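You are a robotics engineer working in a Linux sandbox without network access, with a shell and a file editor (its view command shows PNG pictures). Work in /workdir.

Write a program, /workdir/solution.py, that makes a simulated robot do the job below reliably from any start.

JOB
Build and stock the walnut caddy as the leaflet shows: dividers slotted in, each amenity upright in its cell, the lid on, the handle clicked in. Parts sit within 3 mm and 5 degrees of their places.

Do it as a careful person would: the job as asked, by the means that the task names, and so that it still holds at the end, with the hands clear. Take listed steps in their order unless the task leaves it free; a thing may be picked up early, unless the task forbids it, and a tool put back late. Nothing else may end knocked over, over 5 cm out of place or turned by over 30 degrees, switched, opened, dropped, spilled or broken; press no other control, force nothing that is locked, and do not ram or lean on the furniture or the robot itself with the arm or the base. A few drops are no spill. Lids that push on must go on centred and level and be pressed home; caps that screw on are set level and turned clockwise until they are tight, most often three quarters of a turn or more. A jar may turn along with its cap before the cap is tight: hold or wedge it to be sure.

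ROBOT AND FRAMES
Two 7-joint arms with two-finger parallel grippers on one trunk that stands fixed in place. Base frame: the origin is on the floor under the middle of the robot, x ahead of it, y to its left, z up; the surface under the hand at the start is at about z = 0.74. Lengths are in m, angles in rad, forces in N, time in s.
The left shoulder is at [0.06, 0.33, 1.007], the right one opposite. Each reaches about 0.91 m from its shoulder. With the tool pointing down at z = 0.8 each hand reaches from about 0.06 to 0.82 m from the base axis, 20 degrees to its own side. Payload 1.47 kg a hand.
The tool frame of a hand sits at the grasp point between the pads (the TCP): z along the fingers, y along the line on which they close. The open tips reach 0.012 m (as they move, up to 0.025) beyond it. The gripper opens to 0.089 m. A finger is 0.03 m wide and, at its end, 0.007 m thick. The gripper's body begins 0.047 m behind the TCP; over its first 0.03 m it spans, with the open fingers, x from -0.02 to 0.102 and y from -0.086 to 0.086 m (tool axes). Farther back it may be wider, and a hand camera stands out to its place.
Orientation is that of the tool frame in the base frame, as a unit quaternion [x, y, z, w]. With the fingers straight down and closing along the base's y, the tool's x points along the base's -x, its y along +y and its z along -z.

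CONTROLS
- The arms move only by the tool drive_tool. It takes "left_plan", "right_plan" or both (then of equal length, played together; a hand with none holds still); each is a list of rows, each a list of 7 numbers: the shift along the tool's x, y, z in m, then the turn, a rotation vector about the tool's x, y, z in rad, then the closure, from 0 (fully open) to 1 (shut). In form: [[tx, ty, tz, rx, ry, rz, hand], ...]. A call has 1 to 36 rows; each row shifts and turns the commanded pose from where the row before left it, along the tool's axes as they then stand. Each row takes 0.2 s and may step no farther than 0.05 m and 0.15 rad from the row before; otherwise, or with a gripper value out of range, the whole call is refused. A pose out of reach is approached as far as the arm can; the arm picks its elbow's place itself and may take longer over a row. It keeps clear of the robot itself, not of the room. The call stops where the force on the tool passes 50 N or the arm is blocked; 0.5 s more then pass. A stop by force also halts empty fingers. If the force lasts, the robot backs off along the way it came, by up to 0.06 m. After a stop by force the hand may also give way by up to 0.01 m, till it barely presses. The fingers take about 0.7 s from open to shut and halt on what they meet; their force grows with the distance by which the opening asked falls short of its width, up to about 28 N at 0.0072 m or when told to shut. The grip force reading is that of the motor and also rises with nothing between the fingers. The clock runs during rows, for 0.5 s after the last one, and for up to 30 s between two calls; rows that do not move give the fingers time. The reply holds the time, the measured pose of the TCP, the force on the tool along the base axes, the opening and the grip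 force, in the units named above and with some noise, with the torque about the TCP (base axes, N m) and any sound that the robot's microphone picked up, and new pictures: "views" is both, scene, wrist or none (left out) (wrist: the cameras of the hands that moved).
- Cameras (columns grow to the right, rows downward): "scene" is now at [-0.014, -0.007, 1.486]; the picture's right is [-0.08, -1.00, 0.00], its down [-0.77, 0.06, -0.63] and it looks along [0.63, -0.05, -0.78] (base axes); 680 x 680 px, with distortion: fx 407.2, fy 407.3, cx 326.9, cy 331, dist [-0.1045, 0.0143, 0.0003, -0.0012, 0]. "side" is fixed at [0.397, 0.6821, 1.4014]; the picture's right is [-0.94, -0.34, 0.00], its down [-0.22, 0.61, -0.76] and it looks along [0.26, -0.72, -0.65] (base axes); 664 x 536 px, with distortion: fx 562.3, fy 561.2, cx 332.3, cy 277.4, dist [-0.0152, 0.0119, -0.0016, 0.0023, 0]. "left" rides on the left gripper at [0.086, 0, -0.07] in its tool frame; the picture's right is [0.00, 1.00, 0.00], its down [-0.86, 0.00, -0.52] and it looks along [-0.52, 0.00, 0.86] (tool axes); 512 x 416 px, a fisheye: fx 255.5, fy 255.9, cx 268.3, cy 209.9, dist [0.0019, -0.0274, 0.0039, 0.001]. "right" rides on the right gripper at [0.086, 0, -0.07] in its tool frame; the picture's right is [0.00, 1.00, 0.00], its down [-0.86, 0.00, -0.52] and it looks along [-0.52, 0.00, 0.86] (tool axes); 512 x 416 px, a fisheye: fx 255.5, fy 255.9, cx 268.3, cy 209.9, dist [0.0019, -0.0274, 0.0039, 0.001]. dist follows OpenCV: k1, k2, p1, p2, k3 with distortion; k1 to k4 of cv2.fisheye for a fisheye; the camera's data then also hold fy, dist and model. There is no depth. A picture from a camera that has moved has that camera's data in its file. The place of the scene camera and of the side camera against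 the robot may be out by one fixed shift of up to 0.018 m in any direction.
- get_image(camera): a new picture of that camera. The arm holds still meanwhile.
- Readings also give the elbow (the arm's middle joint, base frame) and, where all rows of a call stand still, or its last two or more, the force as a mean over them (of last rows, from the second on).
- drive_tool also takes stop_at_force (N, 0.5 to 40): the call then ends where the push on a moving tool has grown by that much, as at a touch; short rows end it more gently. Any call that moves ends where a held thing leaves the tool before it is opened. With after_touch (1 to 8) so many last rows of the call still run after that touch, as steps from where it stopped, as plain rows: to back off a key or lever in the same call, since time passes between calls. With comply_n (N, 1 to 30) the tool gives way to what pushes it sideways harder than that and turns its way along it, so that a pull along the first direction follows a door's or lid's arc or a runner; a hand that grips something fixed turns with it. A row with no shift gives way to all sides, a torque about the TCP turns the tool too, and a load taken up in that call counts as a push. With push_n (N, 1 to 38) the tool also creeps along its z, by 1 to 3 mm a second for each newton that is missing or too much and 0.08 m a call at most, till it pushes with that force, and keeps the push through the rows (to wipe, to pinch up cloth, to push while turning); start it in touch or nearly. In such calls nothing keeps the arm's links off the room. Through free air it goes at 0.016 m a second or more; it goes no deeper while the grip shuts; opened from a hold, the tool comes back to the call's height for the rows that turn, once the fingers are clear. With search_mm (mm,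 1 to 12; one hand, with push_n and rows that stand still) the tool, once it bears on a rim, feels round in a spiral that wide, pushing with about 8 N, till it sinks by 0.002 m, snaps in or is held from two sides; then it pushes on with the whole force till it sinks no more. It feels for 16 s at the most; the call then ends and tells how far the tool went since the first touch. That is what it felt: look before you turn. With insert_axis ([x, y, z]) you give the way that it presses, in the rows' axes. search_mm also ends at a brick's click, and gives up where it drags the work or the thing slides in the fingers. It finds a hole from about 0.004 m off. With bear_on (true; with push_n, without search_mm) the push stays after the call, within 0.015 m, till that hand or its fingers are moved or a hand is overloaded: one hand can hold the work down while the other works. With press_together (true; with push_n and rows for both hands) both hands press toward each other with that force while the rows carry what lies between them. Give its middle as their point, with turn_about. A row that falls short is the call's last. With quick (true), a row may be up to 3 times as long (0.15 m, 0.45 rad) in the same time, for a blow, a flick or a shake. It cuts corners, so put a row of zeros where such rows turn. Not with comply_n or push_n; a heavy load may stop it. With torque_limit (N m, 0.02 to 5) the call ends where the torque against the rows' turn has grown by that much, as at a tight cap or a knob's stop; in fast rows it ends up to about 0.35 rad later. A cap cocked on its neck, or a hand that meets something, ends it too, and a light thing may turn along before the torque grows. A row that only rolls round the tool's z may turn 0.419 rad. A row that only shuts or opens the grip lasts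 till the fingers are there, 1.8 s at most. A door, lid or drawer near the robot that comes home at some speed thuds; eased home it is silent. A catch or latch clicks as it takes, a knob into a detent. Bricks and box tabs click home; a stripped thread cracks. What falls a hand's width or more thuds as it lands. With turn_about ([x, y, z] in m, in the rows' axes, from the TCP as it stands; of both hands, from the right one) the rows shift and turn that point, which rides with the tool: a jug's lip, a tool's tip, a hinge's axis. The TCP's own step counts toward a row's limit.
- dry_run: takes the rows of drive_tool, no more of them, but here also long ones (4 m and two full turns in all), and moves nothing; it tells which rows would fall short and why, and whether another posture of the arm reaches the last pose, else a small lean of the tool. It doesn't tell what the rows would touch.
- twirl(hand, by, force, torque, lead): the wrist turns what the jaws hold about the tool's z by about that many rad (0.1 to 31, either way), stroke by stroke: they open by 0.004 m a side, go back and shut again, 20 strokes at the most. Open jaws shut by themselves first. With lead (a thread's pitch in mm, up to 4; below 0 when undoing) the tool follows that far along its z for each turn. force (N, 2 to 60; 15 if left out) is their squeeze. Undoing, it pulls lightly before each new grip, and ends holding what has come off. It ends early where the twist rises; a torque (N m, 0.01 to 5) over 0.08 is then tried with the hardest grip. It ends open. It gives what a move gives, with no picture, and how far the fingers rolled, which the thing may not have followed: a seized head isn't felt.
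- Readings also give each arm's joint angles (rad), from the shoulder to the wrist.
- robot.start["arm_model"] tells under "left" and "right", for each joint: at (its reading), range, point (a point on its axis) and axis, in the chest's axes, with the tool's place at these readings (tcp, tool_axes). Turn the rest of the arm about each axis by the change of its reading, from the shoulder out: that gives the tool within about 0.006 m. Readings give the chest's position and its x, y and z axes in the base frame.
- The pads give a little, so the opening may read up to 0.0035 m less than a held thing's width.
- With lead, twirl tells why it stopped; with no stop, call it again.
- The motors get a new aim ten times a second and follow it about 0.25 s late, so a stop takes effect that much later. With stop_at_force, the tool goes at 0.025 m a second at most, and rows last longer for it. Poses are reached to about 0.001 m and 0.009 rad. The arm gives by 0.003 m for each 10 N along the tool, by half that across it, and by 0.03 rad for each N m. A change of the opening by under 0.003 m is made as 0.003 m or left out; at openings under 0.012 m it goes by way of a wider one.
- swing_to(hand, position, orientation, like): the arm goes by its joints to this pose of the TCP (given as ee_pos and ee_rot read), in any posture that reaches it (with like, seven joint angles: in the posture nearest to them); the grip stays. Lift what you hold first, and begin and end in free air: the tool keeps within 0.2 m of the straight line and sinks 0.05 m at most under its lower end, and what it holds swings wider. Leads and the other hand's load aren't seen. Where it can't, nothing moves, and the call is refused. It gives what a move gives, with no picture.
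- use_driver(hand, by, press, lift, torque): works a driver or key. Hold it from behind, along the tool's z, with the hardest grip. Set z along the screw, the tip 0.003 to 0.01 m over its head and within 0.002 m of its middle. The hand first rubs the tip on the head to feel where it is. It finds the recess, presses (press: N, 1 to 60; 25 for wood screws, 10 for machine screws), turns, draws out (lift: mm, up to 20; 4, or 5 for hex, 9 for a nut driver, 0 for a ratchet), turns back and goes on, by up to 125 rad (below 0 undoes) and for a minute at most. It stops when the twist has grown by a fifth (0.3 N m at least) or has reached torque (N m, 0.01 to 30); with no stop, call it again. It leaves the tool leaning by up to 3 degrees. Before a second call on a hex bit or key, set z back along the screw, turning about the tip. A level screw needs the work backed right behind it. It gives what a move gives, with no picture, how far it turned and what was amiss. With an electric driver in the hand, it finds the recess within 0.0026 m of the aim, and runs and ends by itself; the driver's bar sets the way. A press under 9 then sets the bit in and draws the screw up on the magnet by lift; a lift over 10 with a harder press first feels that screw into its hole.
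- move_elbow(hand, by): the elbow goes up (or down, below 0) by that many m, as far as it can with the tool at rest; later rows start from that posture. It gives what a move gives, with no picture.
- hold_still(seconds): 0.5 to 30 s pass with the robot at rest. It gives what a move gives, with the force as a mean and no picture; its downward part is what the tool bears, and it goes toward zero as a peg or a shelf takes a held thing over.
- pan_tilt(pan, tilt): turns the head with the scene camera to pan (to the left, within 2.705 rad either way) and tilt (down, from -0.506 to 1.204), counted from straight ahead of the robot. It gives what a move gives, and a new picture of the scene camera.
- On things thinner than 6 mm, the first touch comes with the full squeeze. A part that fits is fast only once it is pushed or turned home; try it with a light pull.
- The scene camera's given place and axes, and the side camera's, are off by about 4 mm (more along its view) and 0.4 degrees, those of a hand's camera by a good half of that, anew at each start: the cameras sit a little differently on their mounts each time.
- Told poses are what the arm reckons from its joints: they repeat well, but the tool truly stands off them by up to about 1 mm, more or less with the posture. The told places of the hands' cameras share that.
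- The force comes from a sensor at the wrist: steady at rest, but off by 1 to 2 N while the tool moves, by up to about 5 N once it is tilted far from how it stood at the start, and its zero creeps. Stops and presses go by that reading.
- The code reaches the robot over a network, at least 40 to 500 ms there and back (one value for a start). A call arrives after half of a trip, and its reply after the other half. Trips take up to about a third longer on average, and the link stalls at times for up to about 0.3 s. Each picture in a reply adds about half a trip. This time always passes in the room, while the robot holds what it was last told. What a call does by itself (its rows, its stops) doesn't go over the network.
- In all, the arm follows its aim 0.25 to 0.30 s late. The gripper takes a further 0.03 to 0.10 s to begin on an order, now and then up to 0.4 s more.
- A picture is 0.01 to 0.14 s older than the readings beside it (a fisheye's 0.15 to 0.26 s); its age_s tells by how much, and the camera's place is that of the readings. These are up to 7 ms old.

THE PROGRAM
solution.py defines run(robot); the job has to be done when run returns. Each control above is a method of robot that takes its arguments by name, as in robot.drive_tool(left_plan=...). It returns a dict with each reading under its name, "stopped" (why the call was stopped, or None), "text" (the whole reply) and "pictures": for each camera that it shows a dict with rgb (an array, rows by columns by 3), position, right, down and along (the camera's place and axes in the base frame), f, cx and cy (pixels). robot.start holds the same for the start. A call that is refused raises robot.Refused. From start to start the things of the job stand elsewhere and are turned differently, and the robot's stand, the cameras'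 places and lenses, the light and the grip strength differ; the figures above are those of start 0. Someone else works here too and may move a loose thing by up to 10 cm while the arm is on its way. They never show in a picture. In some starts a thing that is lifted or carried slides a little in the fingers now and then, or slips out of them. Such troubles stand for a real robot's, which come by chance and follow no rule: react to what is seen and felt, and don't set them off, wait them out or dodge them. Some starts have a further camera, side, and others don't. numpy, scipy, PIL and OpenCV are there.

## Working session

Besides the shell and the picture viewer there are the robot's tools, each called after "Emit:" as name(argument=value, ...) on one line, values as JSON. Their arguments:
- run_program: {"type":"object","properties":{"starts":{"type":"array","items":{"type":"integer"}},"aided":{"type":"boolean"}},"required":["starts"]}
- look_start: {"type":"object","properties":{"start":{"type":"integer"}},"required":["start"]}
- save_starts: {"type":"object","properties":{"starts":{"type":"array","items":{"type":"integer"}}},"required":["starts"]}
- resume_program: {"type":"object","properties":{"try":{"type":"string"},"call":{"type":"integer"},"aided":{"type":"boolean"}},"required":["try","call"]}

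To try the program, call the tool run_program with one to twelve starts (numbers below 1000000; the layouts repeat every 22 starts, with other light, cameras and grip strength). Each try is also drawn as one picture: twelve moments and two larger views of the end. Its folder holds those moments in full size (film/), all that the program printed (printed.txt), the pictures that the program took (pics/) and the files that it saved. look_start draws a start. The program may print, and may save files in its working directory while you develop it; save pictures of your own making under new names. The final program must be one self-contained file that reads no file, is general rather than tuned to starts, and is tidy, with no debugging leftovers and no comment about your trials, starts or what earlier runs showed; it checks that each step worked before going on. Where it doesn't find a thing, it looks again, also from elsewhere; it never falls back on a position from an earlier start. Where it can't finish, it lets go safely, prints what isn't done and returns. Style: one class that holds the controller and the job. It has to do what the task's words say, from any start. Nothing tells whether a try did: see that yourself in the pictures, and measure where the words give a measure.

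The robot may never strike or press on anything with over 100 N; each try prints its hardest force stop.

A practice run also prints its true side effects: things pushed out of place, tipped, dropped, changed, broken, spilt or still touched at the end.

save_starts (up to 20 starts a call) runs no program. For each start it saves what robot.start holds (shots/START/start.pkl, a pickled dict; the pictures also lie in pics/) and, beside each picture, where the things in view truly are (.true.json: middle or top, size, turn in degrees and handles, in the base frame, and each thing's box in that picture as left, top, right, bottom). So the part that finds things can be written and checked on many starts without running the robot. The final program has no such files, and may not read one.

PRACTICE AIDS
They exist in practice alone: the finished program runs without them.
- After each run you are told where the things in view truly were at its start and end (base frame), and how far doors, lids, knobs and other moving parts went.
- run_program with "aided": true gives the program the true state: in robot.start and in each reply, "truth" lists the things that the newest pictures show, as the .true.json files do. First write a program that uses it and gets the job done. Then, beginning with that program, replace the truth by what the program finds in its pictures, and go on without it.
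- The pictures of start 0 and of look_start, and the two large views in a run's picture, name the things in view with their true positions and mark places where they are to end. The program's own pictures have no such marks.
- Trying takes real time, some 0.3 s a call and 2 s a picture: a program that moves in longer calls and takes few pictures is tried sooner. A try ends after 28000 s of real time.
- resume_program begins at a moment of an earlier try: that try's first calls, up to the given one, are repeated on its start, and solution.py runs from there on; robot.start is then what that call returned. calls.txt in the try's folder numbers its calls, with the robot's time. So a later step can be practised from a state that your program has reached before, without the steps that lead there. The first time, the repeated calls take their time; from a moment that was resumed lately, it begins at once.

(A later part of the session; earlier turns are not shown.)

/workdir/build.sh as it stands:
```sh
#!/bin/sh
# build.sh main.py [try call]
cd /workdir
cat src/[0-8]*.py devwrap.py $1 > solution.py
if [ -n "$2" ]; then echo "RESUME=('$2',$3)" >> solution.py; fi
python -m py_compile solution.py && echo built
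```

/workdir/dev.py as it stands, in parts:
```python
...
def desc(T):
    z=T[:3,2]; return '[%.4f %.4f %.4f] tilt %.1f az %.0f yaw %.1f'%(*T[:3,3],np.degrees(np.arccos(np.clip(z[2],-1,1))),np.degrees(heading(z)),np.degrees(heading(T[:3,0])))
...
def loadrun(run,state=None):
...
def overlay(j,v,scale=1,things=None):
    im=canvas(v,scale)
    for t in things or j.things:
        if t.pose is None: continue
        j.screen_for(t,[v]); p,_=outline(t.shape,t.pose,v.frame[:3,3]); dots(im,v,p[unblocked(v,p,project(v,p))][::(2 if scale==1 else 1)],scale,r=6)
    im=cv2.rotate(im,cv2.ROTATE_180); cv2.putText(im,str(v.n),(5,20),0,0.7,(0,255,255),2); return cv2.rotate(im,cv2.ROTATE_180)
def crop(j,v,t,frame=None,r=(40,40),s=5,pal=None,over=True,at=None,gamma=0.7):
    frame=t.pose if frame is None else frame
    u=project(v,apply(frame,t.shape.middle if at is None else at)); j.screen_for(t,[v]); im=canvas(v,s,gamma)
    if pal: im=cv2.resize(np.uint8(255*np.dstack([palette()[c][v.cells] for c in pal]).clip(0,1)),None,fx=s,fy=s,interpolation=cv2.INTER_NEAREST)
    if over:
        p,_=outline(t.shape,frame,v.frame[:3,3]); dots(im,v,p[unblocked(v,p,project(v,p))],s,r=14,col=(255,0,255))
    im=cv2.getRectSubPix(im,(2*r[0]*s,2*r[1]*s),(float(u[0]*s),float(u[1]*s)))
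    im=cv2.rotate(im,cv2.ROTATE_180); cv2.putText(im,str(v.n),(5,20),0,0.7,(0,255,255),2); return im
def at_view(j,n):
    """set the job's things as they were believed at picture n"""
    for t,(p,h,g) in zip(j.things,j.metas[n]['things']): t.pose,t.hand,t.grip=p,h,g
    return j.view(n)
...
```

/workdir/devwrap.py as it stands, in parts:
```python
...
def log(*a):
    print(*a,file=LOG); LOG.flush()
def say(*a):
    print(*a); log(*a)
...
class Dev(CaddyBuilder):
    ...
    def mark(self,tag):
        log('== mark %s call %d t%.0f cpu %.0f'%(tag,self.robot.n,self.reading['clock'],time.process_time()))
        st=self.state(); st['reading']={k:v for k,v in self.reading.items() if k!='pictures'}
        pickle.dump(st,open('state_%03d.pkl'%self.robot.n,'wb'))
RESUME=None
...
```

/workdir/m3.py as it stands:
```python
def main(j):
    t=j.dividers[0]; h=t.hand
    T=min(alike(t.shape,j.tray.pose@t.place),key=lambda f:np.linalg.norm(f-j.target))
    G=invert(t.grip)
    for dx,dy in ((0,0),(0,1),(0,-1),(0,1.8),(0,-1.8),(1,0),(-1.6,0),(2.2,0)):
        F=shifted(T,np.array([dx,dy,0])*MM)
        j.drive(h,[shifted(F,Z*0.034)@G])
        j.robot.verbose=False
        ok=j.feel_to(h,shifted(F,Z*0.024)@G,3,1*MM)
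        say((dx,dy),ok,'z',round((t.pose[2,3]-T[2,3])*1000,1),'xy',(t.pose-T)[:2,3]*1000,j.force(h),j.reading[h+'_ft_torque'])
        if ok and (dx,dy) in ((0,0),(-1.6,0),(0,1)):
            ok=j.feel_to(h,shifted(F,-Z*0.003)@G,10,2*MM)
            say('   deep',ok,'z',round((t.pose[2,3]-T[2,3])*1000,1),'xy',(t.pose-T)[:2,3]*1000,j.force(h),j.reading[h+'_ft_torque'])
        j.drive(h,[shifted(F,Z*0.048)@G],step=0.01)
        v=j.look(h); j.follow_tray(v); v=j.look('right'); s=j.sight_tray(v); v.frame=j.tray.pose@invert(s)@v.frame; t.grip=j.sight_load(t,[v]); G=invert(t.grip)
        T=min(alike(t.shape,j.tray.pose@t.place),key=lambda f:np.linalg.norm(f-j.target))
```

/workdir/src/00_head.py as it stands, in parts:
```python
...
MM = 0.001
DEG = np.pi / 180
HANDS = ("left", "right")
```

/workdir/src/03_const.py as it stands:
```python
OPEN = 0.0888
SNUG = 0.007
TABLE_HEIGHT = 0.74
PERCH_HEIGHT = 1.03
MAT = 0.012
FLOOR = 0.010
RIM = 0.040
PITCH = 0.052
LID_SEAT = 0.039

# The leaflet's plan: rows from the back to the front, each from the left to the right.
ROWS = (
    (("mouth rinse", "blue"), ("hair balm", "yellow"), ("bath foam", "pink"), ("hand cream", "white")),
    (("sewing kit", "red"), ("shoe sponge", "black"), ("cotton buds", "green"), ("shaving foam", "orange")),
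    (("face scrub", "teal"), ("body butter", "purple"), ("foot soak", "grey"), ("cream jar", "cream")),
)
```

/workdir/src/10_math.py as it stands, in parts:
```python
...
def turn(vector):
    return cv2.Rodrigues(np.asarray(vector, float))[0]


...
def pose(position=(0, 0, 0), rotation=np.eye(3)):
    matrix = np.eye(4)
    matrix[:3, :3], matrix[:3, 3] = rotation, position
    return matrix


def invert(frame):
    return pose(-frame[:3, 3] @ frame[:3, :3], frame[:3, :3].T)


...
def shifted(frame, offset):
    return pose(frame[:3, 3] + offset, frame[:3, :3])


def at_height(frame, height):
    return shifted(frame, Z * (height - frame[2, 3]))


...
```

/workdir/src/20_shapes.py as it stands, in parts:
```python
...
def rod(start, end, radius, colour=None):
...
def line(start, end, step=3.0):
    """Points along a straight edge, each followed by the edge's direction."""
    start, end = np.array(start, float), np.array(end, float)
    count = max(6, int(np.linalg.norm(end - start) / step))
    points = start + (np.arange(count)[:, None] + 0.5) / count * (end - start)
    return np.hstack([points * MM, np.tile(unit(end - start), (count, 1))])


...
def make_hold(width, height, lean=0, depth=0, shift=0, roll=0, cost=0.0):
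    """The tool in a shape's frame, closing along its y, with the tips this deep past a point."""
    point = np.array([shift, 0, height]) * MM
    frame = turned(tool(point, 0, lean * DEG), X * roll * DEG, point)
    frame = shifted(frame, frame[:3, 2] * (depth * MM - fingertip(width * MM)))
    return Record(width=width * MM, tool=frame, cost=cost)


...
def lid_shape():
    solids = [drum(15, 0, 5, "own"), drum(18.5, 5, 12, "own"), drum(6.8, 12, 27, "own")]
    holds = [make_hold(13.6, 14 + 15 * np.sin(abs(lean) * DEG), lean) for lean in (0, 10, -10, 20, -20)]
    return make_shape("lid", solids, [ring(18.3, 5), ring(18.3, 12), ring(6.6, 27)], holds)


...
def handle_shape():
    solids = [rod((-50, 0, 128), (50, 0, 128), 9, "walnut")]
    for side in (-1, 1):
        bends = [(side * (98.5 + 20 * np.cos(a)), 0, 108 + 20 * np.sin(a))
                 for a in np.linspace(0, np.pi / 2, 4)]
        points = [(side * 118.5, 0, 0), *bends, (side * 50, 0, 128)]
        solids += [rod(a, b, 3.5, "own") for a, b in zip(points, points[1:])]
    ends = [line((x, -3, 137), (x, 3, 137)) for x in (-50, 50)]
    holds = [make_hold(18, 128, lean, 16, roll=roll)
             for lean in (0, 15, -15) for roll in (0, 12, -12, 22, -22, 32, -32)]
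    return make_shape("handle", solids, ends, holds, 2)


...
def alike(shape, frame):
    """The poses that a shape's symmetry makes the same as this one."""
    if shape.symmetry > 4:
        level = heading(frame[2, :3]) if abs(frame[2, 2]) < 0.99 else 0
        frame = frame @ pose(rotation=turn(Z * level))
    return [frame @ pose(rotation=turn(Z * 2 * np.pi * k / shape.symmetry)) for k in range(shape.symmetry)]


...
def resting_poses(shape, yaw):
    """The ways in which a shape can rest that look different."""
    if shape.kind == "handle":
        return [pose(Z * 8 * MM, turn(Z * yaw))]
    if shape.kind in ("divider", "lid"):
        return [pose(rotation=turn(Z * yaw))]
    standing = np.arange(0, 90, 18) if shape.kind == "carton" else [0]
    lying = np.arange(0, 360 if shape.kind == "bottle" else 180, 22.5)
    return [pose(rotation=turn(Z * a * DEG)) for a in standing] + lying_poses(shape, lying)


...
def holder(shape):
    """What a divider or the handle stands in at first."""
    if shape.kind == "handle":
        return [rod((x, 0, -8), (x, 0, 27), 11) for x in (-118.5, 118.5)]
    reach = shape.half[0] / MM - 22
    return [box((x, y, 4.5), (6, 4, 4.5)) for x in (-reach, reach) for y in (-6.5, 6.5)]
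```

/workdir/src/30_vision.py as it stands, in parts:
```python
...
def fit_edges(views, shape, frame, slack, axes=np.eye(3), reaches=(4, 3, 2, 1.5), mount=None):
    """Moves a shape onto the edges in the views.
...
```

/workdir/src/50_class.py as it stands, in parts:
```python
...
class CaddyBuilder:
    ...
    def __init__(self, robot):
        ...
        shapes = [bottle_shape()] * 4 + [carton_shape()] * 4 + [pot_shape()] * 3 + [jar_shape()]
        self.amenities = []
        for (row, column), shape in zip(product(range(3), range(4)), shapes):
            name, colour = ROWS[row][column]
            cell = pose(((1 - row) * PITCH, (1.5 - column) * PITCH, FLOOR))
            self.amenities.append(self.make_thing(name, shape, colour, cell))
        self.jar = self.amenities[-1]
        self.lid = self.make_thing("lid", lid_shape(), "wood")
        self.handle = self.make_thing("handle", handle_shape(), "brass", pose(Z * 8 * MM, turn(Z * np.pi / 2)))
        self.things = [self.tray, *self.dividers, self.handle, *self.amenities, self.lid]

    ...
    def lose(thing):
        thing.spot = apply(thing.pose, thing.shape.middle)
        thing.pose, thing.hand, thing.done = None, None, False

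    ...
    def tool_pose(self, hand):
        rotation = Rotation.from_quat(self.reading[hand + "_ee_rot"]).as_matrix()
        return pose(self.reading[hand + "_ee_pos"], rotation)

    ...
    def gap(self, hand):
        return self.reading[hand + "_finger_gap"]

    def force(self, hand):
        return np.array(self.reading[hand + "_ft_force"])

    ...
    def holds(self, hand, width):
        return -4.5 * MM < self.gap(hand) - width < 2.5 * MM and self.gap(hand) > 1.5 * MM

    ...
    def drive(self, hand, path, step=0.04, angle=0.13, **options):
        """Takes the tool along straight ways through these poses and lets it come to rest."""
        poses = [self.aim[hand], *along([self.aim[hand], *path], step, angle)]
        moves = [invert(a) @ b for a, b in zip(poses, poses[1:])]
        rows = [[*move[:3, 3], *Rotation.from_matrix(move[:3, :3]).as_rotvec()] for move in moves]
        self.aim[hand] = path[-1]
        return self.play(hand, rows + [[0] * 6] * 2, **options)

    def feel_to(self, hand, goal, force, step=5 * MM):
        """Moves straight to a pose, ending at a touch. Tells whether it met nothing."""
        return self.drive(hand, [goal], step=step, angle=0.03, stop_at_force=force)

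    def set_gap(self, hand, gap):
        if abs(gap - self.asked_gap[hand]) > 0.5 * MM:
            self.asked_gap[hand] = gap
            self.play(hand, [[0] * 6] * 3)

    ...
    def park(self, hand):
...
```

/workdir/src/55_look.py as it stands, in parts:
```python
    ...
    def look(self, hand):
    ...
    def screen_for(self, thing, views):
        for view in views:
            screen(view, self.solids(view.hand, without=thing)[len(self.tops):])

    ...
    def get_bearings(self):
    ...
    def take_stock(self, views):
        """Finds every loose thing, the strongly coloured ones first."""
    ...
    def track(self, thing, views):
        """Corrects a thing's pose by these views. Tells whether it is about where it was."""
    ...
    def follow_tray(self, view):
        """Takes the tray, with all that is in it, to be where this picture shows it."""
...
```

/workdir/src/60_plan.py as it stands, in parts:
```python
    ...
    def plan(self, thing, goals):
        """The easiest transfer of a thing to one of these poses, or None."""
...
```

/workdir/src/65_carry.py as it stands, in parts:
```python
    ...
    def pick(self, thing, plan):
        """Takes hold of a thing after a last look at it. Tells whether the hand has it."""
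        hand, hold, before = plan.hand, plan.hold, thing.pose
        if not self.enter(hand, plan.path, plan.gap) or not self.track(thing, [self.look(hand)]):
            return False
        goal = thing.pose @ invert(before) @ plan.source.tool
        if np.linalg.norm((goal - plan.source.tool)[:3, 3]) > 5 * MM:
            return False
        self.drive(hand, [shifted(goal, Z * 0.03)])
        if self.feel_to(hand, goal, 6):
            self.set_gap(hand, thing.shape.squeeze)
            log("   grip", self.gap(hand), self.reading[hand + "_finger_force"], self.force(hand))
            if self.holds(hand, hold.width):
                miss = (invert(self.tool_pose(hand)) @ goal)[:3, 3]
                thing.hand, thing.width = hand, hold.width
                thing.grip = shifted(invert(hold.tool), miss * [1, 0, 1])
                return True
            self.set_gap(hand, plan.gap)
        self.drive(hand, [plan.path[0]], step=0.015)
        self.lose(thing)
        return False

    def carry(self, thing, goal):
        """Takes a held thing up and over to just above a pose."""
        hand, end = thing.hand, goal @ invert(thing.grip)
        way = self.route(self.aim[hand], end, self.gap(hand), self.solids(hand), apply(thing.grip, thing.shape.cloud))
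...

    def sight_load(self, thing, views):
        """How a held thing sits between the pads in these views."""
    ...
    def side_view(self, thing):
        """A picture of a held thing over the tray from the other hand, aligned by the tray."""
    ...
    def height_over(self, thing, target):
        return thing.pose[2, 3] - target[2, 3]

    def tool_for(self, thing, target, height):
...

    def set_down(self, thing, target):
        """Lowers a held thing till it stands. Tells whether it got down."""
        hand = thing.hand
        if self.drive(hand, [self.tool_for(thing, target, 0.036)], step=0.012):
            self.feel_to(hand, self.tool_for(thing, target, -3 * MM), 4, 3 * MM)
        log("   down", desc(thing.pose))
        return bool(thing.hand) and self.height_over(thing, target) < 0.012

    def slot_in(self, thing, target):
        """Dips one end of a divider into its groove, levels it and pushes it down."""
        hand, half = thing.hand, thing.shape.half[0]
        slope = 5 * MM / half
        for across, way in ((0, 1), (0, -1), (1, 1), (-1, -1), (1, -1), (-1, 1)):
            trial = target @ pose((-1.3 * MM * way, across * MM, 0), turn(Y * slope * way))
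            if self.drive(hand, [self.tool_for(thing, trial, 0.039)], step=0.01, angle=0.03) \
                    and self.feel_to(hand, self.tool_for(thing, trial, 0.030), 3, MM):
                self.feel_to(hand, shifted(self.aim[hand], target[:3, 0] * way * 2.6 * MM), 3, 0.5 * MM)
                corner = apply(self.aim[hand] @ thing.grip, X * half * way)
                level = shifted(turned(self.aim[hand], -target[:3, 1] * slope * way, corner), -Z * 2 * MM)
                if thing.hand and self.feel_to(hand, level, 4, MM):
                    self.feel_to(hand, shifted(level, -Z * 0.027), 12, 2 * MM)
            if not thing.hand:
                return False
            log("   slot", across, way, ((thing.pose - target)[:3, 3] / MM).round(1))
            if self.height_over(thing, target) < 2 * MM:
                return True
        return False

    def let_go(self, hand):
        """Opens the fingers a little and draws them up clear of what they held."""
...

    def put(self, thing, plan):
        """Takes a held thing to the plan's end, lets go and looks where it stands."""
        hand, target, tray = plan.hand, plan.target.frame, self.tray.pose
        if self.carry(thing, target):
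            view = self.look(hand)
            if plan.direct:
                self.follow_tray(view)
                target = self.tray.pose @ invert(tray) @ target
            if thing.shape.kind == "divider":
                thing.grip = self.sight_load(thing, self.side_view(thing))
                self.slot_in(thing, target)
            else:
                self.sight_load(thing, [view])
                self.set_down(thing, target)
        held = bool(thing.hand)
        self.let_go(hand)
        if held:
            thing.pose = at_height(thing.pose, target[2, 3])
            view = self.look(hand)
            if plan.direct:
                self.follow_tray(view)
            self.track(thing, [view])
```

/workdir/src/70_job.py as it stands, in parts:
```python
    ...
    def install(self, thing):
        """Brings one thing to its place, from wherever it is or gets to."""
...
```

```bash
cd /workdir; cat > t.py <<'EOF'
from dev import *
j=loadrun('014_start9'); print(list(j.metas))
ims=[]
for n,t in ((115,j.lid),(122,j.lid),(129,j.lid)):
    v=at_view(j,n); ims.append(crop(j,v,t,frame=j.jar.pose@pose(Z*0.037),r=(50,50),s=4,over=n!=115))
v=at_view(j,140); a=overlay(j,v,1,[j.handle,j.tray]); v=at_view(j,143); b=overlay(j,v,1,[j.handle,j.tray])
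top=np.hstack(ims); bot=np.hstack([cv2.rotate(x,cv2.ROTATE_180) for x in (a,b)]); bot=cv2.resize(bot,(1200,488))
cv2.imwrite('v/a.png',np.vstack([top,bot])[...,::-1])
EOF
python t.py
```

```text
[57, 62, 68, 73, 79, 84, 90, 95, 103, 107, 109, 115, 122, 129, 133, 137, 140, 143]
```

View /workdir/v/a.png

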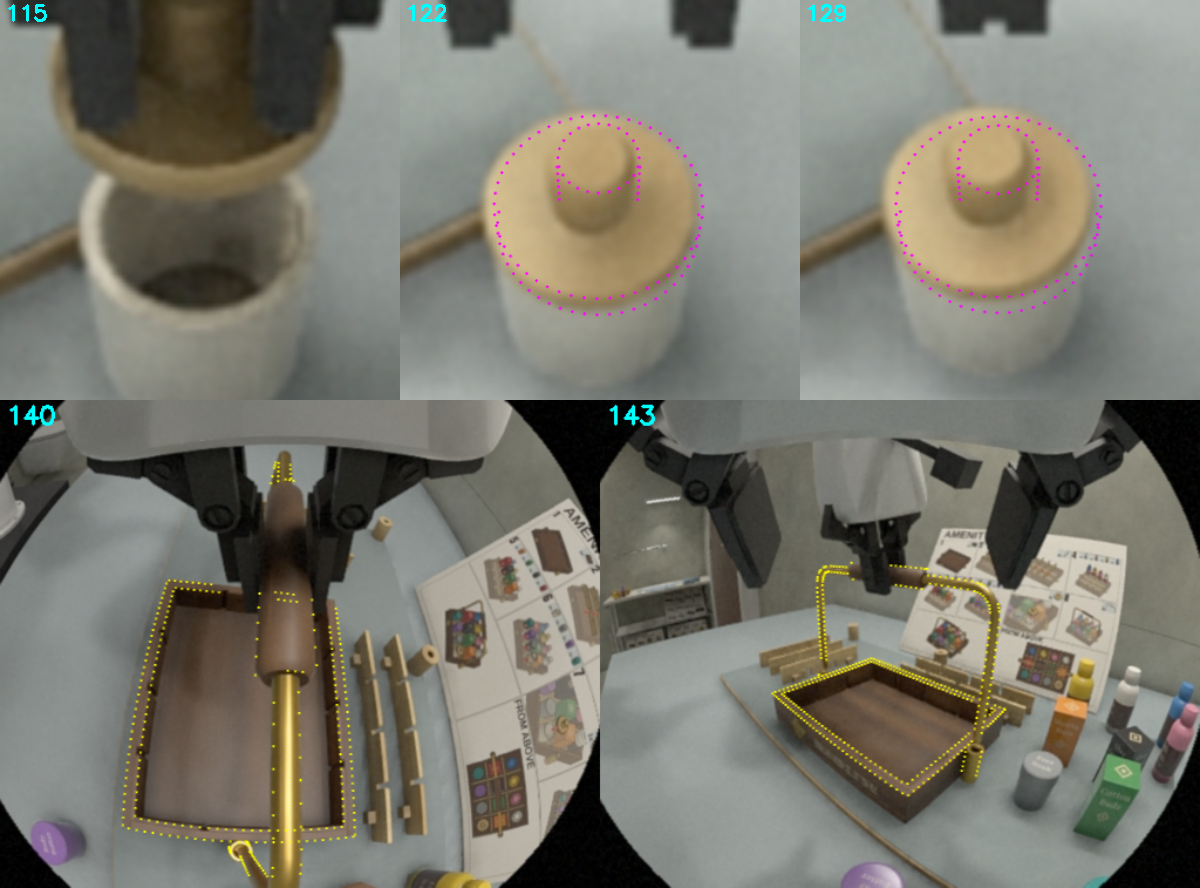

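```bash
cd /workdir; cat > m6.py <<'EOF'
def main(j):
    t=j.handle; h=t.hand
    T=min(alike(t.shape,j.tray.pose@t.place),key=lambda f:np.linalg.norm(f-j.target))
    def rep(tag,ok): say(tag,ok,'z',round((t.pose[2,3]-T[2,3])*1000,1),'xy',((t.pose-T)[:2,3]*1000).round(1),j.force(h),j.reading[h+'_ft_torque'],[l for l in j.reading['text'].split('\n') if 'heard' in l])
    for dx,dy in ((0,0),(0,1.5),(0,-1.5),(1.5,0),(-1.5,0),(2.5,0),(0,-2.5),(0,0)):
        F=shifted(T,np.array([dx,dy,0])*MM)
        j.drive(h,[j.tool_for(t,F,0.037)],step=0.01)
        ok=j.feel_to(h,j.tool_for(t,F,0.022),3,1.5*MM); rep((dx,dy),ok)
    for f in (4,8,14,20,26,32,38):
        ok=j.feel_to(h,j.tool_for(t,T,-0.002-f*0.0005),f,1.5*MM); rep(f,ok)
        if 'heard' in j.reading['text']: break
    j.look(h); s=j.look('right'); j.sight_load(t,[s])
    ok=j.feel_to(h,shifted(j.aim[h],-Z*0.015),25,1.5*MM); rep('again',ok)
    ok=j.feel_to(h,shifted(j.aim[h],Z*0.006),4,1*MM); rep('pull',ok)
    j.look('right')
    j.feel_to(h,shifted(j.aim[h],-Z*0.01),3,1*MM); rep('back',ok)
    j.let_go(h); j.look('right'); j.look(h)
EOF
./build.sh m6.py 014_start9 143
```

```text
built
```

Emit:
resume_program(try="014_start9", call=143)

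```text
start 9: the program ran to its end; ended at 344 s after 29 calls; force stops 0; side effects: none; picture: runs/015_start9/film.png
truly, at the start (base frame, m): long divider middle [0.68, 0.035, 0.767], turned -90.0 degrees; long divider middle [0.718, 0.035, 0.767], turned -90.0 degrees; short divider middle [0.605, 0.345, 0.767], turned 0.0 degrees; short divider middle [0.605, 0.3, 0.767], turned 0.0 degrees; short divider middle [0.605, 0.255, 0.767], turned 0.0 degrees; mouth rinse middle [0.759, -0.287, 0.798], turned 115.0 degrees; hair balm middle [0.731, -0.128, 0.798], turned -95.0 degrees; bath foam middle [0.684, -0.279, 0.798], turned 9.0 degrees; hand cream middle [0.755, -0.196, 0.798], turned 0.0 degrees; sewing kit carton middle [0.585, -0.303, 0.785], turned 178.0 degrees; shoe sponge carton middle [0.631, -0.209, 0.785], turned -43.0 degrees; cotton buds carton middle [0.569, -0.2, 0.785], turned -87.0 degrees; shaving foam carton middle [0.65, -0.128, 0.785], turned -82.0 degrees; face scrub pot middle [0.464, -0.221, 0.775], turned 30.0 degrees; body butter pot middle [0.404, -0.091, 0.763], turned 111.0 degrees; foot soak pot middle [0.569, -0.128, 0.775], turned -90.0 degrees
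truly, at the end (base frame, m): long divider middle [0.68, 0.035, 0.767], turned -90.0 degrees; long divider middle [0.718, 0.035, 0.767], turned -90.0 degrees; short divider middle [0.605, 0.345, 0.767], turned 0.0 degrees; short divider middle [0.605, 0.3, 0.767], turned 0.0 degrees; short divider middle [0.605, 0.255, 0.767], turned 0.0 degrees; mouth rinse middle [0.759, -0.287, 0.798], turned 115.0 degrees; hair balm middle [0.731, -0.128, 0.798], turned -95.0 degrees; bath foam middle [0.684, -0.279, 0.798], turned 9.0 degrees; hand cream middle [0.755, -0.196, 0.798], turned 0.0 degrees; sewing kit carton middle [0.583, -0.352, 0.758], turned 177.0 degrees; shoe sponge carton middle [0.63, -0.208, 0.785], turned -43.0 degrees; cotton buds carton middle [0.571, -0.2, 0.785], turned -87.0 degrees; shaving foam carton middle [0.651, -0.129, 0.785], turned -82.0 degrees; face scrub pot middle [0.464, -0.221, 0.775], turned 30.0 degrees; body butter pot middle [0.404, -0.091, 0.763], turned 111.0 degrees; foot soak pot middle [0.569, -0.128, 0.775], turned -90.0 degrees
(0, 0) True z 22.3 xy [0.8 0.4] [ 0.1  0.2 -0.8] [-0.1, 0.02, 0.0] []
(0, 1.5) True z 23.0 xy [0.9 2.1] [ 0.   0.5 -0.8] [-0.07, -0.02, 0.01] []
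(0, -1.5) False z 35.7 xy [0.8 0.1] [ 0.1  1.4 -1.1] [0.06, -0.05, -0.01] []
(1.5, 0) True z 22.1 xy [ 1.4 -0.8] [-0.2  0.3 -0.9] [-0.02, -0.06, 0.05] []
(-1.5, 0) True z 22.8 xy [-1.6 -1. ] [ 0.   0.6 -0.6] [-0.11, -0.04, 0.02] []
(2.5, 0) True z 23.2 xy [ 1.8 -0.9] [-0.3  0.5 -1.2] [-0.09, -0.05, 0.02] []
(0, -2.5) True z 23.8 xy [-1.1 -3.1] [ 0.7  0.7 -1.3] [0.03, -0.09, 0.08] []
(0, 0) True z 23.7 xy [-1.1 -1.8] [-0.4 -0.2 -0.6] [-0.26, -0.12, -0.01] []
4 False z 15.2 xy [-0.9 -1.6] [ 0.3 -0.2  0.7] [-0.09, 0.03, 0.05] []
8 False z 15.0 xy [ 0.  -1.9] [0.  0.  0.9] [-0.08, -0.11, 0.07] []
14 False z 13.9 xy [ 0.6 -1.9] [ 1.5 -1.5 -1.8] [-0.22, -0.11, 0.05] ['heard: snap']
again True z 13.8 xy [ 1.5 -1.9] [-8.3  3.2 20.7] [0.1, 0.11, 0.01] []
pull True z 13.8 xy [ 1.5 -1.9] [-3.8  0.8 11.1] [-0.06, -0.06, 0.02] []
back True z 13.8 xy [ 1.5 -1.8] [-0.5 -0.4  0. ] [-0.09, -0.05, 0.0] []
```

```bash
cd /workdir; grep -n "load\|heard" runs/015_start9/log.txt | cut -c1-400
```

```text
29:  #162 t330 drive l [0.5555, 0.0544, 0.9114] e[-0.3 -1.2 22.9|-5 -7 -2] F [1.5, -1.5, -1.8] gap 0.0172 27.4 stopped in row 8 (left hand): the force on the tool changed by as much as was asked; the commanded pose now lies on the row's line, as far along as the tool got heard: snap | stopped in row 8 (left hand): the force on the tool changed by as much as was asked; the commanded pose now lies o
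30:14 False z 13.9 xy [ 0.6 -1.9] [ 1.5 -1.5 -1.8] [-0.22, -0.11, 0.05] ['heard: snap']
31:   load right shift [0.2 0.8 0.4] turn [-0.3 -0.6 -0. ] 0.81 0.98
```

```bash
cd /workdir; cat > t.py <<'EOF'
from dev import *
j=loadrun('014_start9'); t=j.handle
v=at_view(j,143); ims=[crop(j,v,t,r=(25,45),s=6,at=np.array([x,0,0.0]),over=o) for x in (-0.1185,0.1185) for o in (False,True)]
j=loadrun('015_start9'); t=j.handle; print(list(j.metas)); n=list(j.metas)[-2]
v=at_view(j,n); ims2=[crop(j,v,t,r=(25,45),s=6,at=np.array([x,0,0.01]),over=o) for x in (-0.1185,0.1185) for o in (False,True)]
cv2.imwrite('v/a.png',np.vstack([np.hstack(ims),np.hstack(ims2)])[...,::-1])
j.screen_for(t,[v]); f,s,_=fit_edges([v],t.shape,t.pose,[3*MM]*3+[0.03]*3); print(desc(f),s,desc(j.tray.pose))
EOF
python t.py
```

```text
[163, 164, 167, 171, 172]
[0.5585 0.0547 0.7725] tilt 0.4 az -54 yaw 90.3 0.7869822485207101 [0.5579 0.0551 0.7517] tilt 0.0 az 131 yaw -0.1
```

View /workdir/v/a.png

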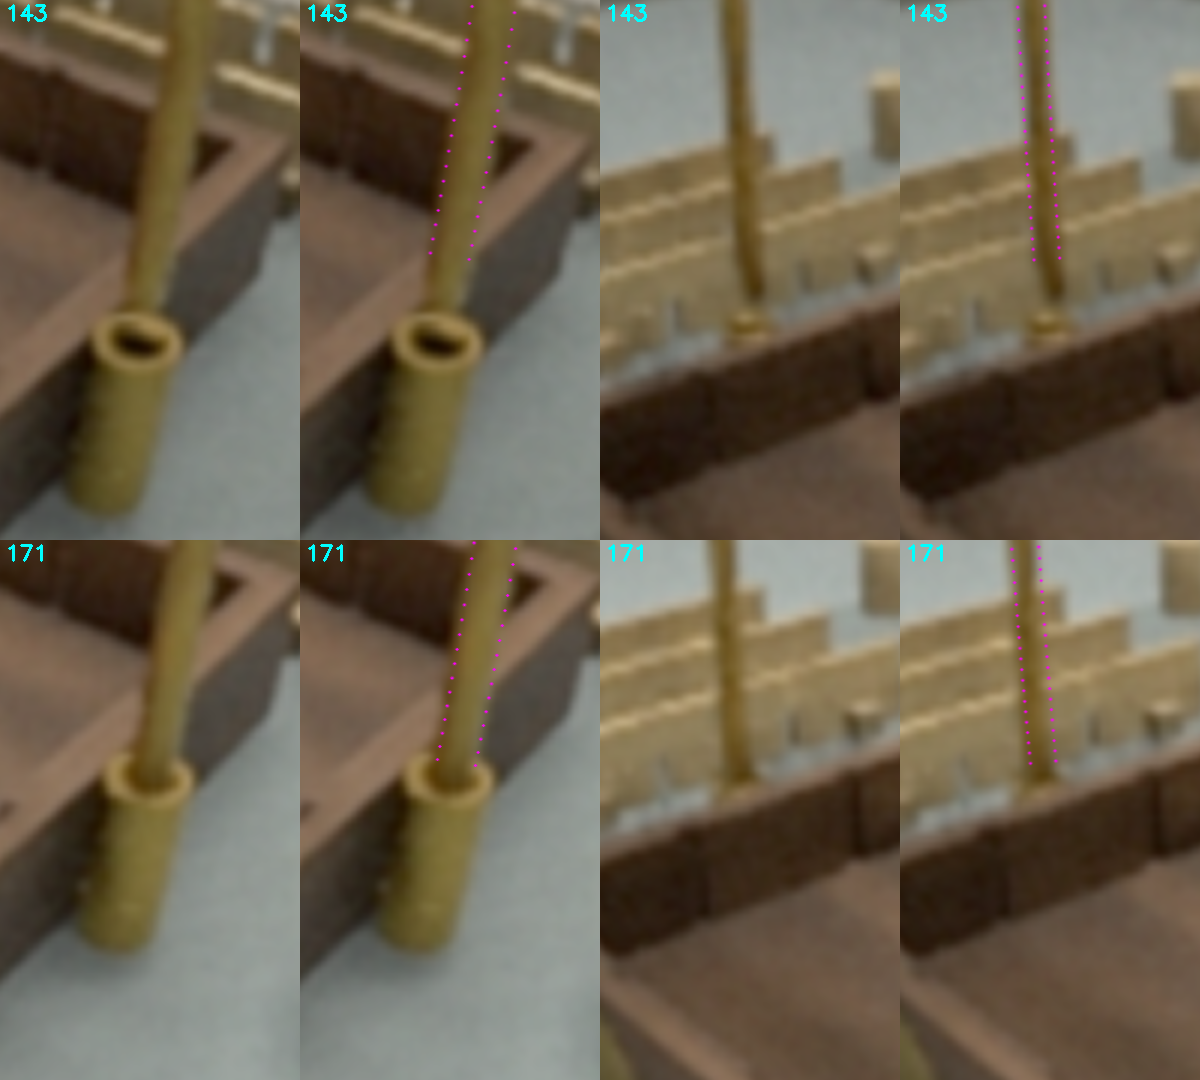

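```bash
cd /workdir; python - <<'EOF'
p='src/20_shapes.py'; s=open(p).read()
s=s.replace('rod((-50, 0, 128), (50, 0, 128), 9, "walnut")','rod((-50, 0, 136), (50, 0, 136), 9, "walnut")')
s=s.replace('0, 108 + 20 * np.sin(a))','0, 116 + 20 * np.sin(a))').replace('(side * 50, 0, 128)]','(side * 50, 0, 136)]')
s=s.replace('line((x, -3, 137), (x, 3, 137))','line((x, -3, 145), (x, 3, 145))').replace('make_hold(18, 128, lean','make_hold(18, 136, lean')
s=s.replace('''    if shape.kind == "handle":
        return [pose(Z * 8 * MM, turn(Z * yaw))]
    if shape.kind in ("divider", "lid"):''','''    if shape.kind in ("divider", "lid", "handle"):''')
s=s.replace('rod((x, 0, -8), (x, 0, 27), 11)','rod((x, 0, 0), (x, 0, 35), 11)')
s=s.replace('make_hold(13.6, 14 +','make_hold(15, 14 +')
open(p,'w').write(s)
p='src/03_const.py'; s=open(p).read()
s=s.replace('LID_SEAT = 0.039','LID_SEAT = 0.037\nHANDLE_SEAT = 0.0135\nCARTON_SQUEEZE = 0.0035')
open(p,'w').write(s)
p='src/50_class.py'; s=open(p).read()
s=s.replace('pose(Z * 8 * MM, turn(Z * np.pi / 2))','pose(Z * HANDLE_SEAT, turn(Z * np.pi / 2))')
s=s.replace('''        return -4.5 * MM < self.gap(hand) - width < 2.5 * MM and self.gap(hand) > 1.5 * MM''','''        return abs(self.gap(hand) - width) < 4 * MM and self.gap(hand) > self.asked_gap[hand] + 1.5 * MM''')
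open(p,'w').write(s)
p='src/65_carry.py'; s=open(p).read()
s=s.replace("self.set_gap(hand, thing.shape.squeeze)",'self.set_gap(hand, hold.width - CARTON_SQUEEZE if thing.shape.kind == "carton" else 0)')
a=s.index('    def set_down(self'); b=s.index('    def slot_in(self')
s=s[:a]+'''    def feel_in(self, thing, target, depth, spacing=0.0):
        """Lowers a held thing into an opening this deep; where it meets the rim, it tries round about."""
        hand = thing.hand
        around = [turn(Z * a * DEG) @ X * spacing for a in (0, 180, 60, 240, 120, 300)] if spacing else []
        for offset in [0 * X, *around]:
            trial = shifted(target, offset)
            if self.drive(hand, [self.tool_for(thing, trial, depth + 5 * MM)], step=0.012):
                self.feel_to(hand, self.tool_for(thing, trial, -3 * MM), 4, 2 * MM if spacing else 3 * MM)
            if not thing.hand:
                return False
            log("   in", (offset / MM).round(1), ((thing.pose - target)[:3, 3] / MM).round(1))
            if self.height_over(thing, target) < 0.4 * depth:
                return True
        return False

    def press_lid(self, target):
        hand = self.lid.hand
        for force in (10, 35):
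            self.feel_to(hand, shifted(self.aim[hand], -Z * 0.4 * MM * force), force, 1.5 * MM)
            if self.lid.hand and self.height_over(self.lid, target) < 1.2 * MM:
                return True
        return False

    def click_handle(self):
        """Pushes the handle down its sockets. Tells whether it then stands a light pull."""
        hand = self.handle.hand
        for force in (20, 37):
            self.feel_to(hand, shifted(self.aim[hand], -Z * 0.017), force, 1.5 * MM)
            self.drive(hand, [self.tool_pose(hand)], step=3 * MM)
            fast = not self.feel_to(hand, shifted(self.aim[hand], Z * 5 * MM), 3, MM)
            log("   click", force, fast)
            if fast or not self.handle.hand:
                return bool(self.handle.hand)
        return False

'''+s[b:]
a=s.index('    def put(self')
s=s[:a]+'''    def seat(self, thing, target):
        """Brings a held thing down to a pose in the way that its kind needs. Tells whether it got there."""
        if thing.shape.kind == "divider":
            return self.slot_in(thing, target)
        if thing is self.handle:
            return self.feel_in(thing, target, RIM - HANDLE_SEAT, 1.8 * MM) and self.click_handle()
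        if thing is self.lid:
            return self.feel_in(thing, target, 7 * MM, 1.3 * MM) and self.press_lid(target)
        return self.feel_in(thing, target, RIM - FLOOR)

    def put(self, thing, plan):
        """Takes a held thing to the plan's end, lets go and looks where it stands."""
        hand, target, seated = plan.hand, plan.target.frame, False
        for attempt in range(3):
            if seated or not thing.hand or not self.carry(thing, target):
                break
            view, tray = self.look(hand), self.tray.pose
            if plan.direct:
                self.follow_tray(view)
                target = self.tray.pose @ invert(tray) @ target
            if attempt or thing.shape.symmetry == 2:
                thing.grip = self.sight_load(thing, self.side_view(thing))
            else:
                self.sight_load(thing, [view])
            seated = self.seat(thing, target)
        self.let_go(hand)
        if seated:
            thing.pose = at_height(thing.pose, target[2, 3])
            view = self.look(hand)
            if plan.direct:
                self.follow_tray(view)
            self.track(thing, [view])
        elif thing.pose is not None:
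            self.lose(thing)
'''
open(p,'w').write(s)
EOF
cat > m4.py <<'EOF'
def main(j):
    t0=time.time()
    if not RESUME:
        views=j.get_bearings()
        log('tray',desc(j.tray.pose),j.mount)
        j.take_stock(views)
        j.mark('stock')
    for t in j.dividers+j.amenities[:8]+[j.jar]+j.amenities[8:11]+[j.lid,j.handle]:
        if not t.done:
            j.install(t); j.mark(t.name)
            if not t.done:
                say('NOT DONE',t.name)
                if t in j.dividers: break
    for h in HANDS: j.park(h)
    say('real',t0%10000,time.time()%10000)
EOF
./build.sh m4.py
```

```text
built
```

Emit:
run_program(starts=[9,11,5,7])

```text
start 9: the program ran to its end; ended at 1432 s after 655 calls; force stops 0; side effects: none; picture: runs/016_start9/film.png
truly, at the start (base frame, m): long divider middle [0.68, 0.035, 0.767], turned -90.0 degrees; long divider middle [0.718, 0.035, 0.767], turned -90.0 degrees; short divider middle [0.605, 0.345, 0.767], turned 0.0 degrees; short divider middle [0.605, 0.3, 0.767], turned 0.0 degrees; short divider middle [0.605, 0.255, 0.767], turned 0.0 degrees; mouth rinse middle [0.759, -0.287, 0.798], turned 115.0 degrees; hair balm middle [0.731, -0.128, 0.798], turned -95.0 degrees; bath foam middle [0.684, -0.279, 0.798], turned 9.0 degrees; hand cream middle [0.755, -0.196, 0.798], turned 0.0 degrees; sewing kit carton middle [0.585, -0.303, 0.785], turned 178.0 degrees; shoe sponge carton middle [0.631, -0.209, 0.785], turned -43.0 degrees; cotton buds carton middle [0.569, -0.2, 0.785], turned -87.0 degrees; shaving foam carton middle [0.65, -0.128, 0.785], turned -82.0 degrees; face scrub pot middle [0.464, -0.221, 0.775], turned 30.0 degrees; body butter pot middle [0.404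, -0.091, 0.763], turned 111.0 degrees; foot soak pot middle [0.569, -0.128, 0.775], turned -90.0 degrees
truly, at the end (base frame, m): long divider middle [0.531, 0.056, 0.777], turned -90.0 degrees; long divider middle [0.584, 0.056, 0.777], turned -90.0 degrees; short divider middle [0.558, 0.108, 0.777], turned 0.0 degrees; short divider middle [0.557, 0.056, 0.777], turned 0.0 degrees; short divider middle [0.558, 0.003, 0.777], turned 0.0 degrees; mouth rinse middle [0.61, 0.135, 0.808], turned 145.0 degrees; hair balm middle [0.61, 0.082, 0.808], turned -80.0 degrees; bath foam middle [0.609, 0.03, 0.808], turned 39.0 degrees; hand cream middle [0.61, -0.022, 0.808], turned 15.0 degrees; sewing kit carton middle [0.563, 0.138, 0.795], turned -91.0 degrees; shoe sponge carton middle [0.563, 0.086, 0.795], turned -1.0 degrees; cotton buds carton middle [0.558, 0.031, 0.795], turned 1.0 degrees; shaving foam carton middle [0.561, -0.026, 0.795], turned -79.0 degrees; face scrub pot middle [0.52, 0.215, 0.775], turned -87.0 degrees; body butter pot middle [0.501, 0.261, 0.771], turned 81.0 degrees; foot soak pot middle [0.532, -0.17, 0.775], turned -44.0 degrees
NOT DONE shoe sponge
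NOT DONE face scrub
NOT DONE body butter
Traceback (most recent call last):
  File "solution.py", line 1590, in run
    try: main(job)
         ~~~~^^^^^
  File "solution.py", line 1603, in main
    j.install(t); j.mark(t.name)
    ~~~~~~~~~^^^
  File "solution.py", line 1521, in install
    if thing.pose is None and not self.locate(thing):
                                  ~~~~~~~~~~~^^^^^^^
  File "solution.py", line 1228, in locate
    views = [] if thing.spot is None else self.close_views(thing.spot)
                                          ~~~~~~~~~~~~~~~~^^^^^^^^^^^^
  File "solution.py", line 1223, in close_views
    for view in self.look_at(hand, point, outward + side * np.array(yaws))]
                ~~~~~~~~~~~~^^^^^^^^^^^^^^^^^^^^^^^^^^^^^^^^^^^^^^^^^^^^^^
  File "solution.py", line 1110, in look_at
    return self.look_from(hand, poses, 1)
           ~~~~~~~~~~~~~~^^^^^^^^^^^^^^^^
  File "solution.py", line 1102, in look_from
    and self.room([goal], OPEN, self.solids(hand)) > 0.025 and self.enter(hand, [goal], OPEN):
                                                               ~~~~~~~~~~^^^^^^^^^^^^^^^^^^^^
  File "solution.py", line 1072, in enter
    return self.drive(hand, way[1:])
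           ~~~~~~~~~~^^^^^^^^^^^^^^^
  File "solution.py", line 982, in drive
    return self.play(hand, rows + [[0] * 6] * 2, **options)
           ~~~~~~~~~^^^^^^^^^^^^^^^^^^^^^^^^^^^^^^^^^^^^^^^
  File "solution.py", line 965, in play
    reply = self.robot.drive_tool(**{hand + "_plan": rows[first:first + 36]}, **options)
  File "solution.py", line 1561, in call
    try: r=f(**kw)
           ~^^^^^^
Refused: row 2 steps farther than a row can; nothing moved

start 11: the program ran to its end; ended at 1808 s after 849 calls; force stops 0; side effects: none; picture: runs/016_start11/film.png
truly, at the start (base frame, m): long divider middle [0.68, -0.065, 0.767], turned -90.0 degrees; long divider middle [0.718, -0.065, 0.767], turned -90.0 degrees; short divider middle [0.605, 0.245, 0.767], turned 0.0 degrees; short divider middle [0.605, 0.2, 0.767], turned 0.0 degrees; short divider middle [0.605, 0.155, 0.767], turned 0.0 degrees; mouth rinse middle [0.715, -0.399, 0.798], turned -91.0 degrees; hair balm middle [0.697, 0.108, 0.798], turned 180.0 degrees; bath foam middle [0.65, -0.372, 0.798], turned -80.0 degrees; hand cream middle [0.731, -0.3, 0.798], turned -65.0 degrees; sewing kit carton middle [0.569, -0.372, 0.785], turned -97.0 degrees; shoe sponge carton middle [0.642, -0.292, 0.785], turned -106.0 degrees; cotton buds carton middle [0.569, -0.3, 0.785], turned -87.0 degrees; shaving foam carton middle [0.721, -0.229, 0.785], turned 83.0 degrees; face scrub pot middle [0.413, -0.365, 0.763], turned 67.0 degrees; body butter pot middle [0.394, -0.201, 0.763], turned -94.0 degrees; foot soak pot middle [0.569, -0.228, 0.775], turned -90.0 degrees
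truly, at the end (base frame, m): long divider middle [0.532, -0.045, 0.777], turned -90.0 degrees; long divider middle [0.584, -0.045, 0.777], turned -90.0 degrees; short divider middle [0.558, 0.007, 0.777], turned 0.0 degrees; short divider middle [0.558, -0.045, 0.777], turned 0.0 degrees; short divider middle [0.559, -0.097, 0.777], turned 0.0 degrees; mouth rinse middle [0.612, 0.033, 0.808], turned -47.0 degrees; hair balm middle [0.611, -0.019, 0.808], turned 180.0 degrees; bath foam middle [0.61, -0.07, 0.808], turned -50.0 degrees; hand cream middle [0.613, -0.123, 0.808], turned -50.0 degrees; sewing kit carton middle [0.558, 0.033, 0.795], turned 0.0 degrees; shoe sponge carton middle [0.56, -0.016, 0.795], turned -93.0 degrees; cotton buds carton middle [0.558, -0.07, 0.795], turned -90.0 degrees; shaving foam carton middle [0.559, -0.122, 0.795], turned 90.0 degrees; face scrub pot middle [0.506, 0.035, 0.785], turned 113.0 degrees; body butter pot middle [0.32, 0.01, 0.759], turned -4.0 degrees; foot soak pot middle [0.42, -0.102, 0.763], turned -75.0 degrees
NOT DONE shoe sponge
solution.py:1544: RuntimeWarning: invalid value encountered in arccos
  f=lambda e:'(sl%.0f w%.1f r%.1f)'%(np.degrees(np.arccos(-e.tool[2,2])),e.winding,e.room*1000)
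NOT DONE body butter
NOT DONE foot soak
NOT DONE lid
NOT DONE handle
real 217.93010997772217 1774.5165326595306

start 5: the program ran to its end; ended at 2317 s after 1162 calls; force stops 0; side effects: none; picture: runs/016_start5/film.png
truly, at the start (base frame, m): long divider middle [0.68, 0.035, 0.767], turned -90.0 degrees; long divider middle [0.718, 0.035, 0.767], turned -90.0 degrees; short divider middle [0.605, 0.345, 0.767], turned 0.0 degrees; short divider middle [0.605, 0.3, 0.767], turned 0.0 degrees; short divider middle [0.605, 0.255, 0.767], turned 0.0 degrees; mouth rinse middle [0.767, -0.26, 0.798], turned 0.0 degrees; hair balm middle [0.749, -0.131, 0.798], turned -87.0 degrees; bath foam middle [0.623, -0.38, 0.756], turned -1.0 degrees; hand cream middle [0.731, -0.2, 0.798], turned -65.0 degrees; sewing kit carton middle [0.569, -0.272, 0.785], turned -97.0 degrees; shoe sponge carton middle [0.647, -0.214, 0.785], turned 143.0 degrees; cotton buds carton middle [0.569, -0.2, 0.785], turned -87.0 degrees; shaving foam carton middle [0.626, -0.151, 0.785], turned -103.0 degrees; face scrub pot middle [0.398, -0.136, 0.763], turned -129.0 degrees; body butter pot middle [0.403, -0.231, 0.763], turned -145.0 degrees; foot soak pot middle [0.569, -0.128, 0.775], turned -90.0 degrees
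truly, at the end (base frame, m): long divider middle [0.531, 0.055, 0.777], turned -90.0 degrees; long divider middle [0.584, 0.055, 0.777], turned -90.0 degrees; short divider middle [0.558, 0.108, 0.777], turned 0.0 degrees; short divider middle [0.558, 0.056, 0.777], turned 0.0 degrees; short divider middle [0.558, 0.004, 0.777], turned 0.0 degrees; mouth rinse middle [0.61, 0.134, 0.808], turned 30.0 degrees; hair balm middle [0.607, 0.083, 0.808], turned -65.0 degrees; bath foam middle [0.623, -0.38, 0.756], turned -1.0 degrees; hand cream middle [0.61, -0.023, 0.808], turned -50.0 degrees; sewing kit carton middle [0.558, 0.134, 0.795], turned 0.0 degrees; shoe sponge carton middle [0.551, 0.077, 0.804], turned -180.0 degrees; cotton buds carton middle [0.563, 0.035, 0.795], turned -90.0 degrees; shaving foam carton middle [0.558, -0.022, 0.795], turned -90.0 degrees; face scrub pot middle [0.427, 0.093, 0.763], turned 27.0 degrees; body butter pot middle [0.349, -0.15, 0.763], turned -144.0 degrees; foot soak pot middle [0.569, -0.128, 0.775], turned -90.0 degrees
NOT DONE bath foam
NOT DONE shoe sponge
NOT DONE cream jar
NOT DONE face scrub
NOT DONE body butter
NOT DONE foot soak
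NOT DONE lid
NOT DONE handle
real 219.35025811195374 2184.551967859268

start 7: the program ran to its end; ended at 1495 s after 695 calls; force stops 0; side effects: none; picture: runs/016_start7/film.png
truly, at the start (base frame, m): long divider middle [0.68, 0.085, 0.767], turned -90.0 degrees; long divider middle [0.718, 0.085, 0.767], turned -90.0 degrees; short divider middle [0.605, 0.395, 0.767], turned 0.0 degrees; short divider middle [0.605, 0.35, 0.767], turned 0.0 degrees; short divider middle [0.605, 0.305, 0.767], turned 0.0 degrees; mouth rinse middle [0.654, -0.334, 0.756], turned -4.0 degrees; hair balm middle [0.731, -0.078, 0.798], turned -95.0 degrees; bath foam middle [0.626, -0.242, 0.798], turned 105.0 degrees; hand cream middle [0.731, -0.15, 0.798], turned -65.0 degrees; sewing kit carton middle [0.569, -0.222, 0.785], turned -97.0 degrees; shoe sponge carton middle [0.672, -0.16, 0.785], turned -67.0 degrees; cotton buds carton middle [0.569, -0.15, 0.785], turned -87.0 degrees; shaving foam carton middle [0.666, -0.063, 0.785], turned 20.0 degrees; face scrub pot middle [0.488, -0.222, 0.775], turned -90.0 degrees; body butter pot middle [0.427, -0.051, 0.763], turned -19.0 degrees; foot soak pot middle [0.569, -0.078, 0.775], turned -90.0 degrees
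truly, at the end (base frame, m): long divider middle [0.532, 0.105, 0.777], turned -90.0 degrees; long divider middle [0.584, 0.106, 0.777], turned -90.0 degrees; short divider middle [0.558, 0.157, 0.777], turned 0.0 degrees; short divider middle [0.558, 0.106, 0.777], turned 0.0 degrees; short divider middle [0.558, 0.053, 0.777], turned 0.0 degrees; mouth rinse middle [0.654, -0.334, 0.756], turned -4.0 degrees; hair balm middle [0.61, 0.131, 0.808], turned -80.0 degrees; bath foam middle [0.614, 0.086, 0.808], turned 136.0 degrees; hand cream middle [0.605, 0.043, 0.808], turned -74.0 degrees; sewing kit carton middle [0.558, 0.183, 0.795], turned -90.0 degrees; shoe sponge carton middle [0.561, 0.131, 0.795], turned -89.0 degrees; cotton buds carton middle [0.559, 0.08, 0.795], turned 0.0 degrees; shaving foam carton middle [0.559, 0.028, 0.795], turned 0.0 degrees; face scrub pot middle [0.507, 0.184, 0.785], turned -60.0 degrees; body butter pot middle [0.504, 0.131, 0.785], turned 11.0 degrees; foot soak pot middle [0.509, 0.078, 0.796], turned 49.0 degrees
NOT DONE mouth rinse
NOT DONE hand cream
NOT DONE shoe sponge
solution.py:1544: RuntimeWarning: invalid value encountered in arccos
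  f=lambda e:'(sl%.0f w%.1f r%.1f)'%(np.degrees(np.arccos(-e.tool[2,2])),e.winding,e.room*1000)
NOT DONE body butter
NOT DONE foot soak
NOT DONE lid
NOT DONE handle
real 219.41936230659485 1597.5489175319672
```

```bash
cd /workdir; cat > lg.sh <<'EOF'
#!/bin/sh
# compact log: lg.sh run [from-regex] [to-regex]
sed -n "/${2:-mark stock}/,/${3:-== end}/p" runs/$1/log.txt | grep -v '^   tray' | awk '!/^  #/ || /heard|left the tool|reach|blocked|passed/' | sed -E 's/stopped in row [0-9]+ \((left|right) hand\): the force on the tool changed[^|]*got/STOP/g; s/ az -?[0-9]+//; s/e\[[^]]*\]//' | cut -c1-${W:-150}
EOF
chmod +x lg.sh; for s in 9 11 5 7; do echo "== $s"; grep -h "slot " runs/016_start$s/log.txt | tr '\n' ';'; echo; grep -h "heard\|left the tool" runs/016_start$s/log.txt | cut -c1-220; done
```

```text
== 9
   slot 0 1 [0.6 1.  0.5];   slot 0 1 [ 0.5  0.5 -0.6];   slot 0 1 [-0.5  0.5 23. ];   slot 0 -1 [-0.   0.  26.3];   slot 1 1 [ 1.5 -0.2 32.8];   slot -1 -1 [-0.2  0.1 -0.5];   slot 0 1 [-0.3 -0.  -0.3];   slot 0 1 [-0.8  0.   0. ];
== 11
   slot 0 1 [0.3 0.7 0.4];   slot 0 1 [ 0.2 -0.7 -0.6];   slot 0 1 [-0.  -0.7  0.8];   slot 0 1 [-0.2 -0.7  0.8];   slot 0 1 [-0.2 -0.4 27.4];   slot 0 -1 [-0.6 -0.7  0.6];
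== 5
   slot 0 1 [0.3 1.3 0.8];   slot 0 1 [ 0.4  0.4 -0. ];   slot 0 1 [ 0.4  0.4 -0.5];   slot 0 1 [-0.4  0.1  0.1];   slot 0 1 [-0.7  0.4 -0.5];
== 7
   slot 0 1 [ 0.3 -0.2  1.9];   slot 0 1 [ 0.1 -1.3 25.9];   slot 0 -1 [0.5 1.2 1.5];   slot 0 1 [-0.7 -0.4 -0.2];   slot 0 1 [ 0.4 -0.3 -0.1];   slot 0 1 [ 0.3 -0.1 -0.3];
  #616 t1340 drive l [0.5674, 0.1049, 1.1085] e[-7.8 -13.0 -60.4|1 1 0] F [-0.7, 0.2, 0.0] gap 0.0224 0.0  heard: thud 
```

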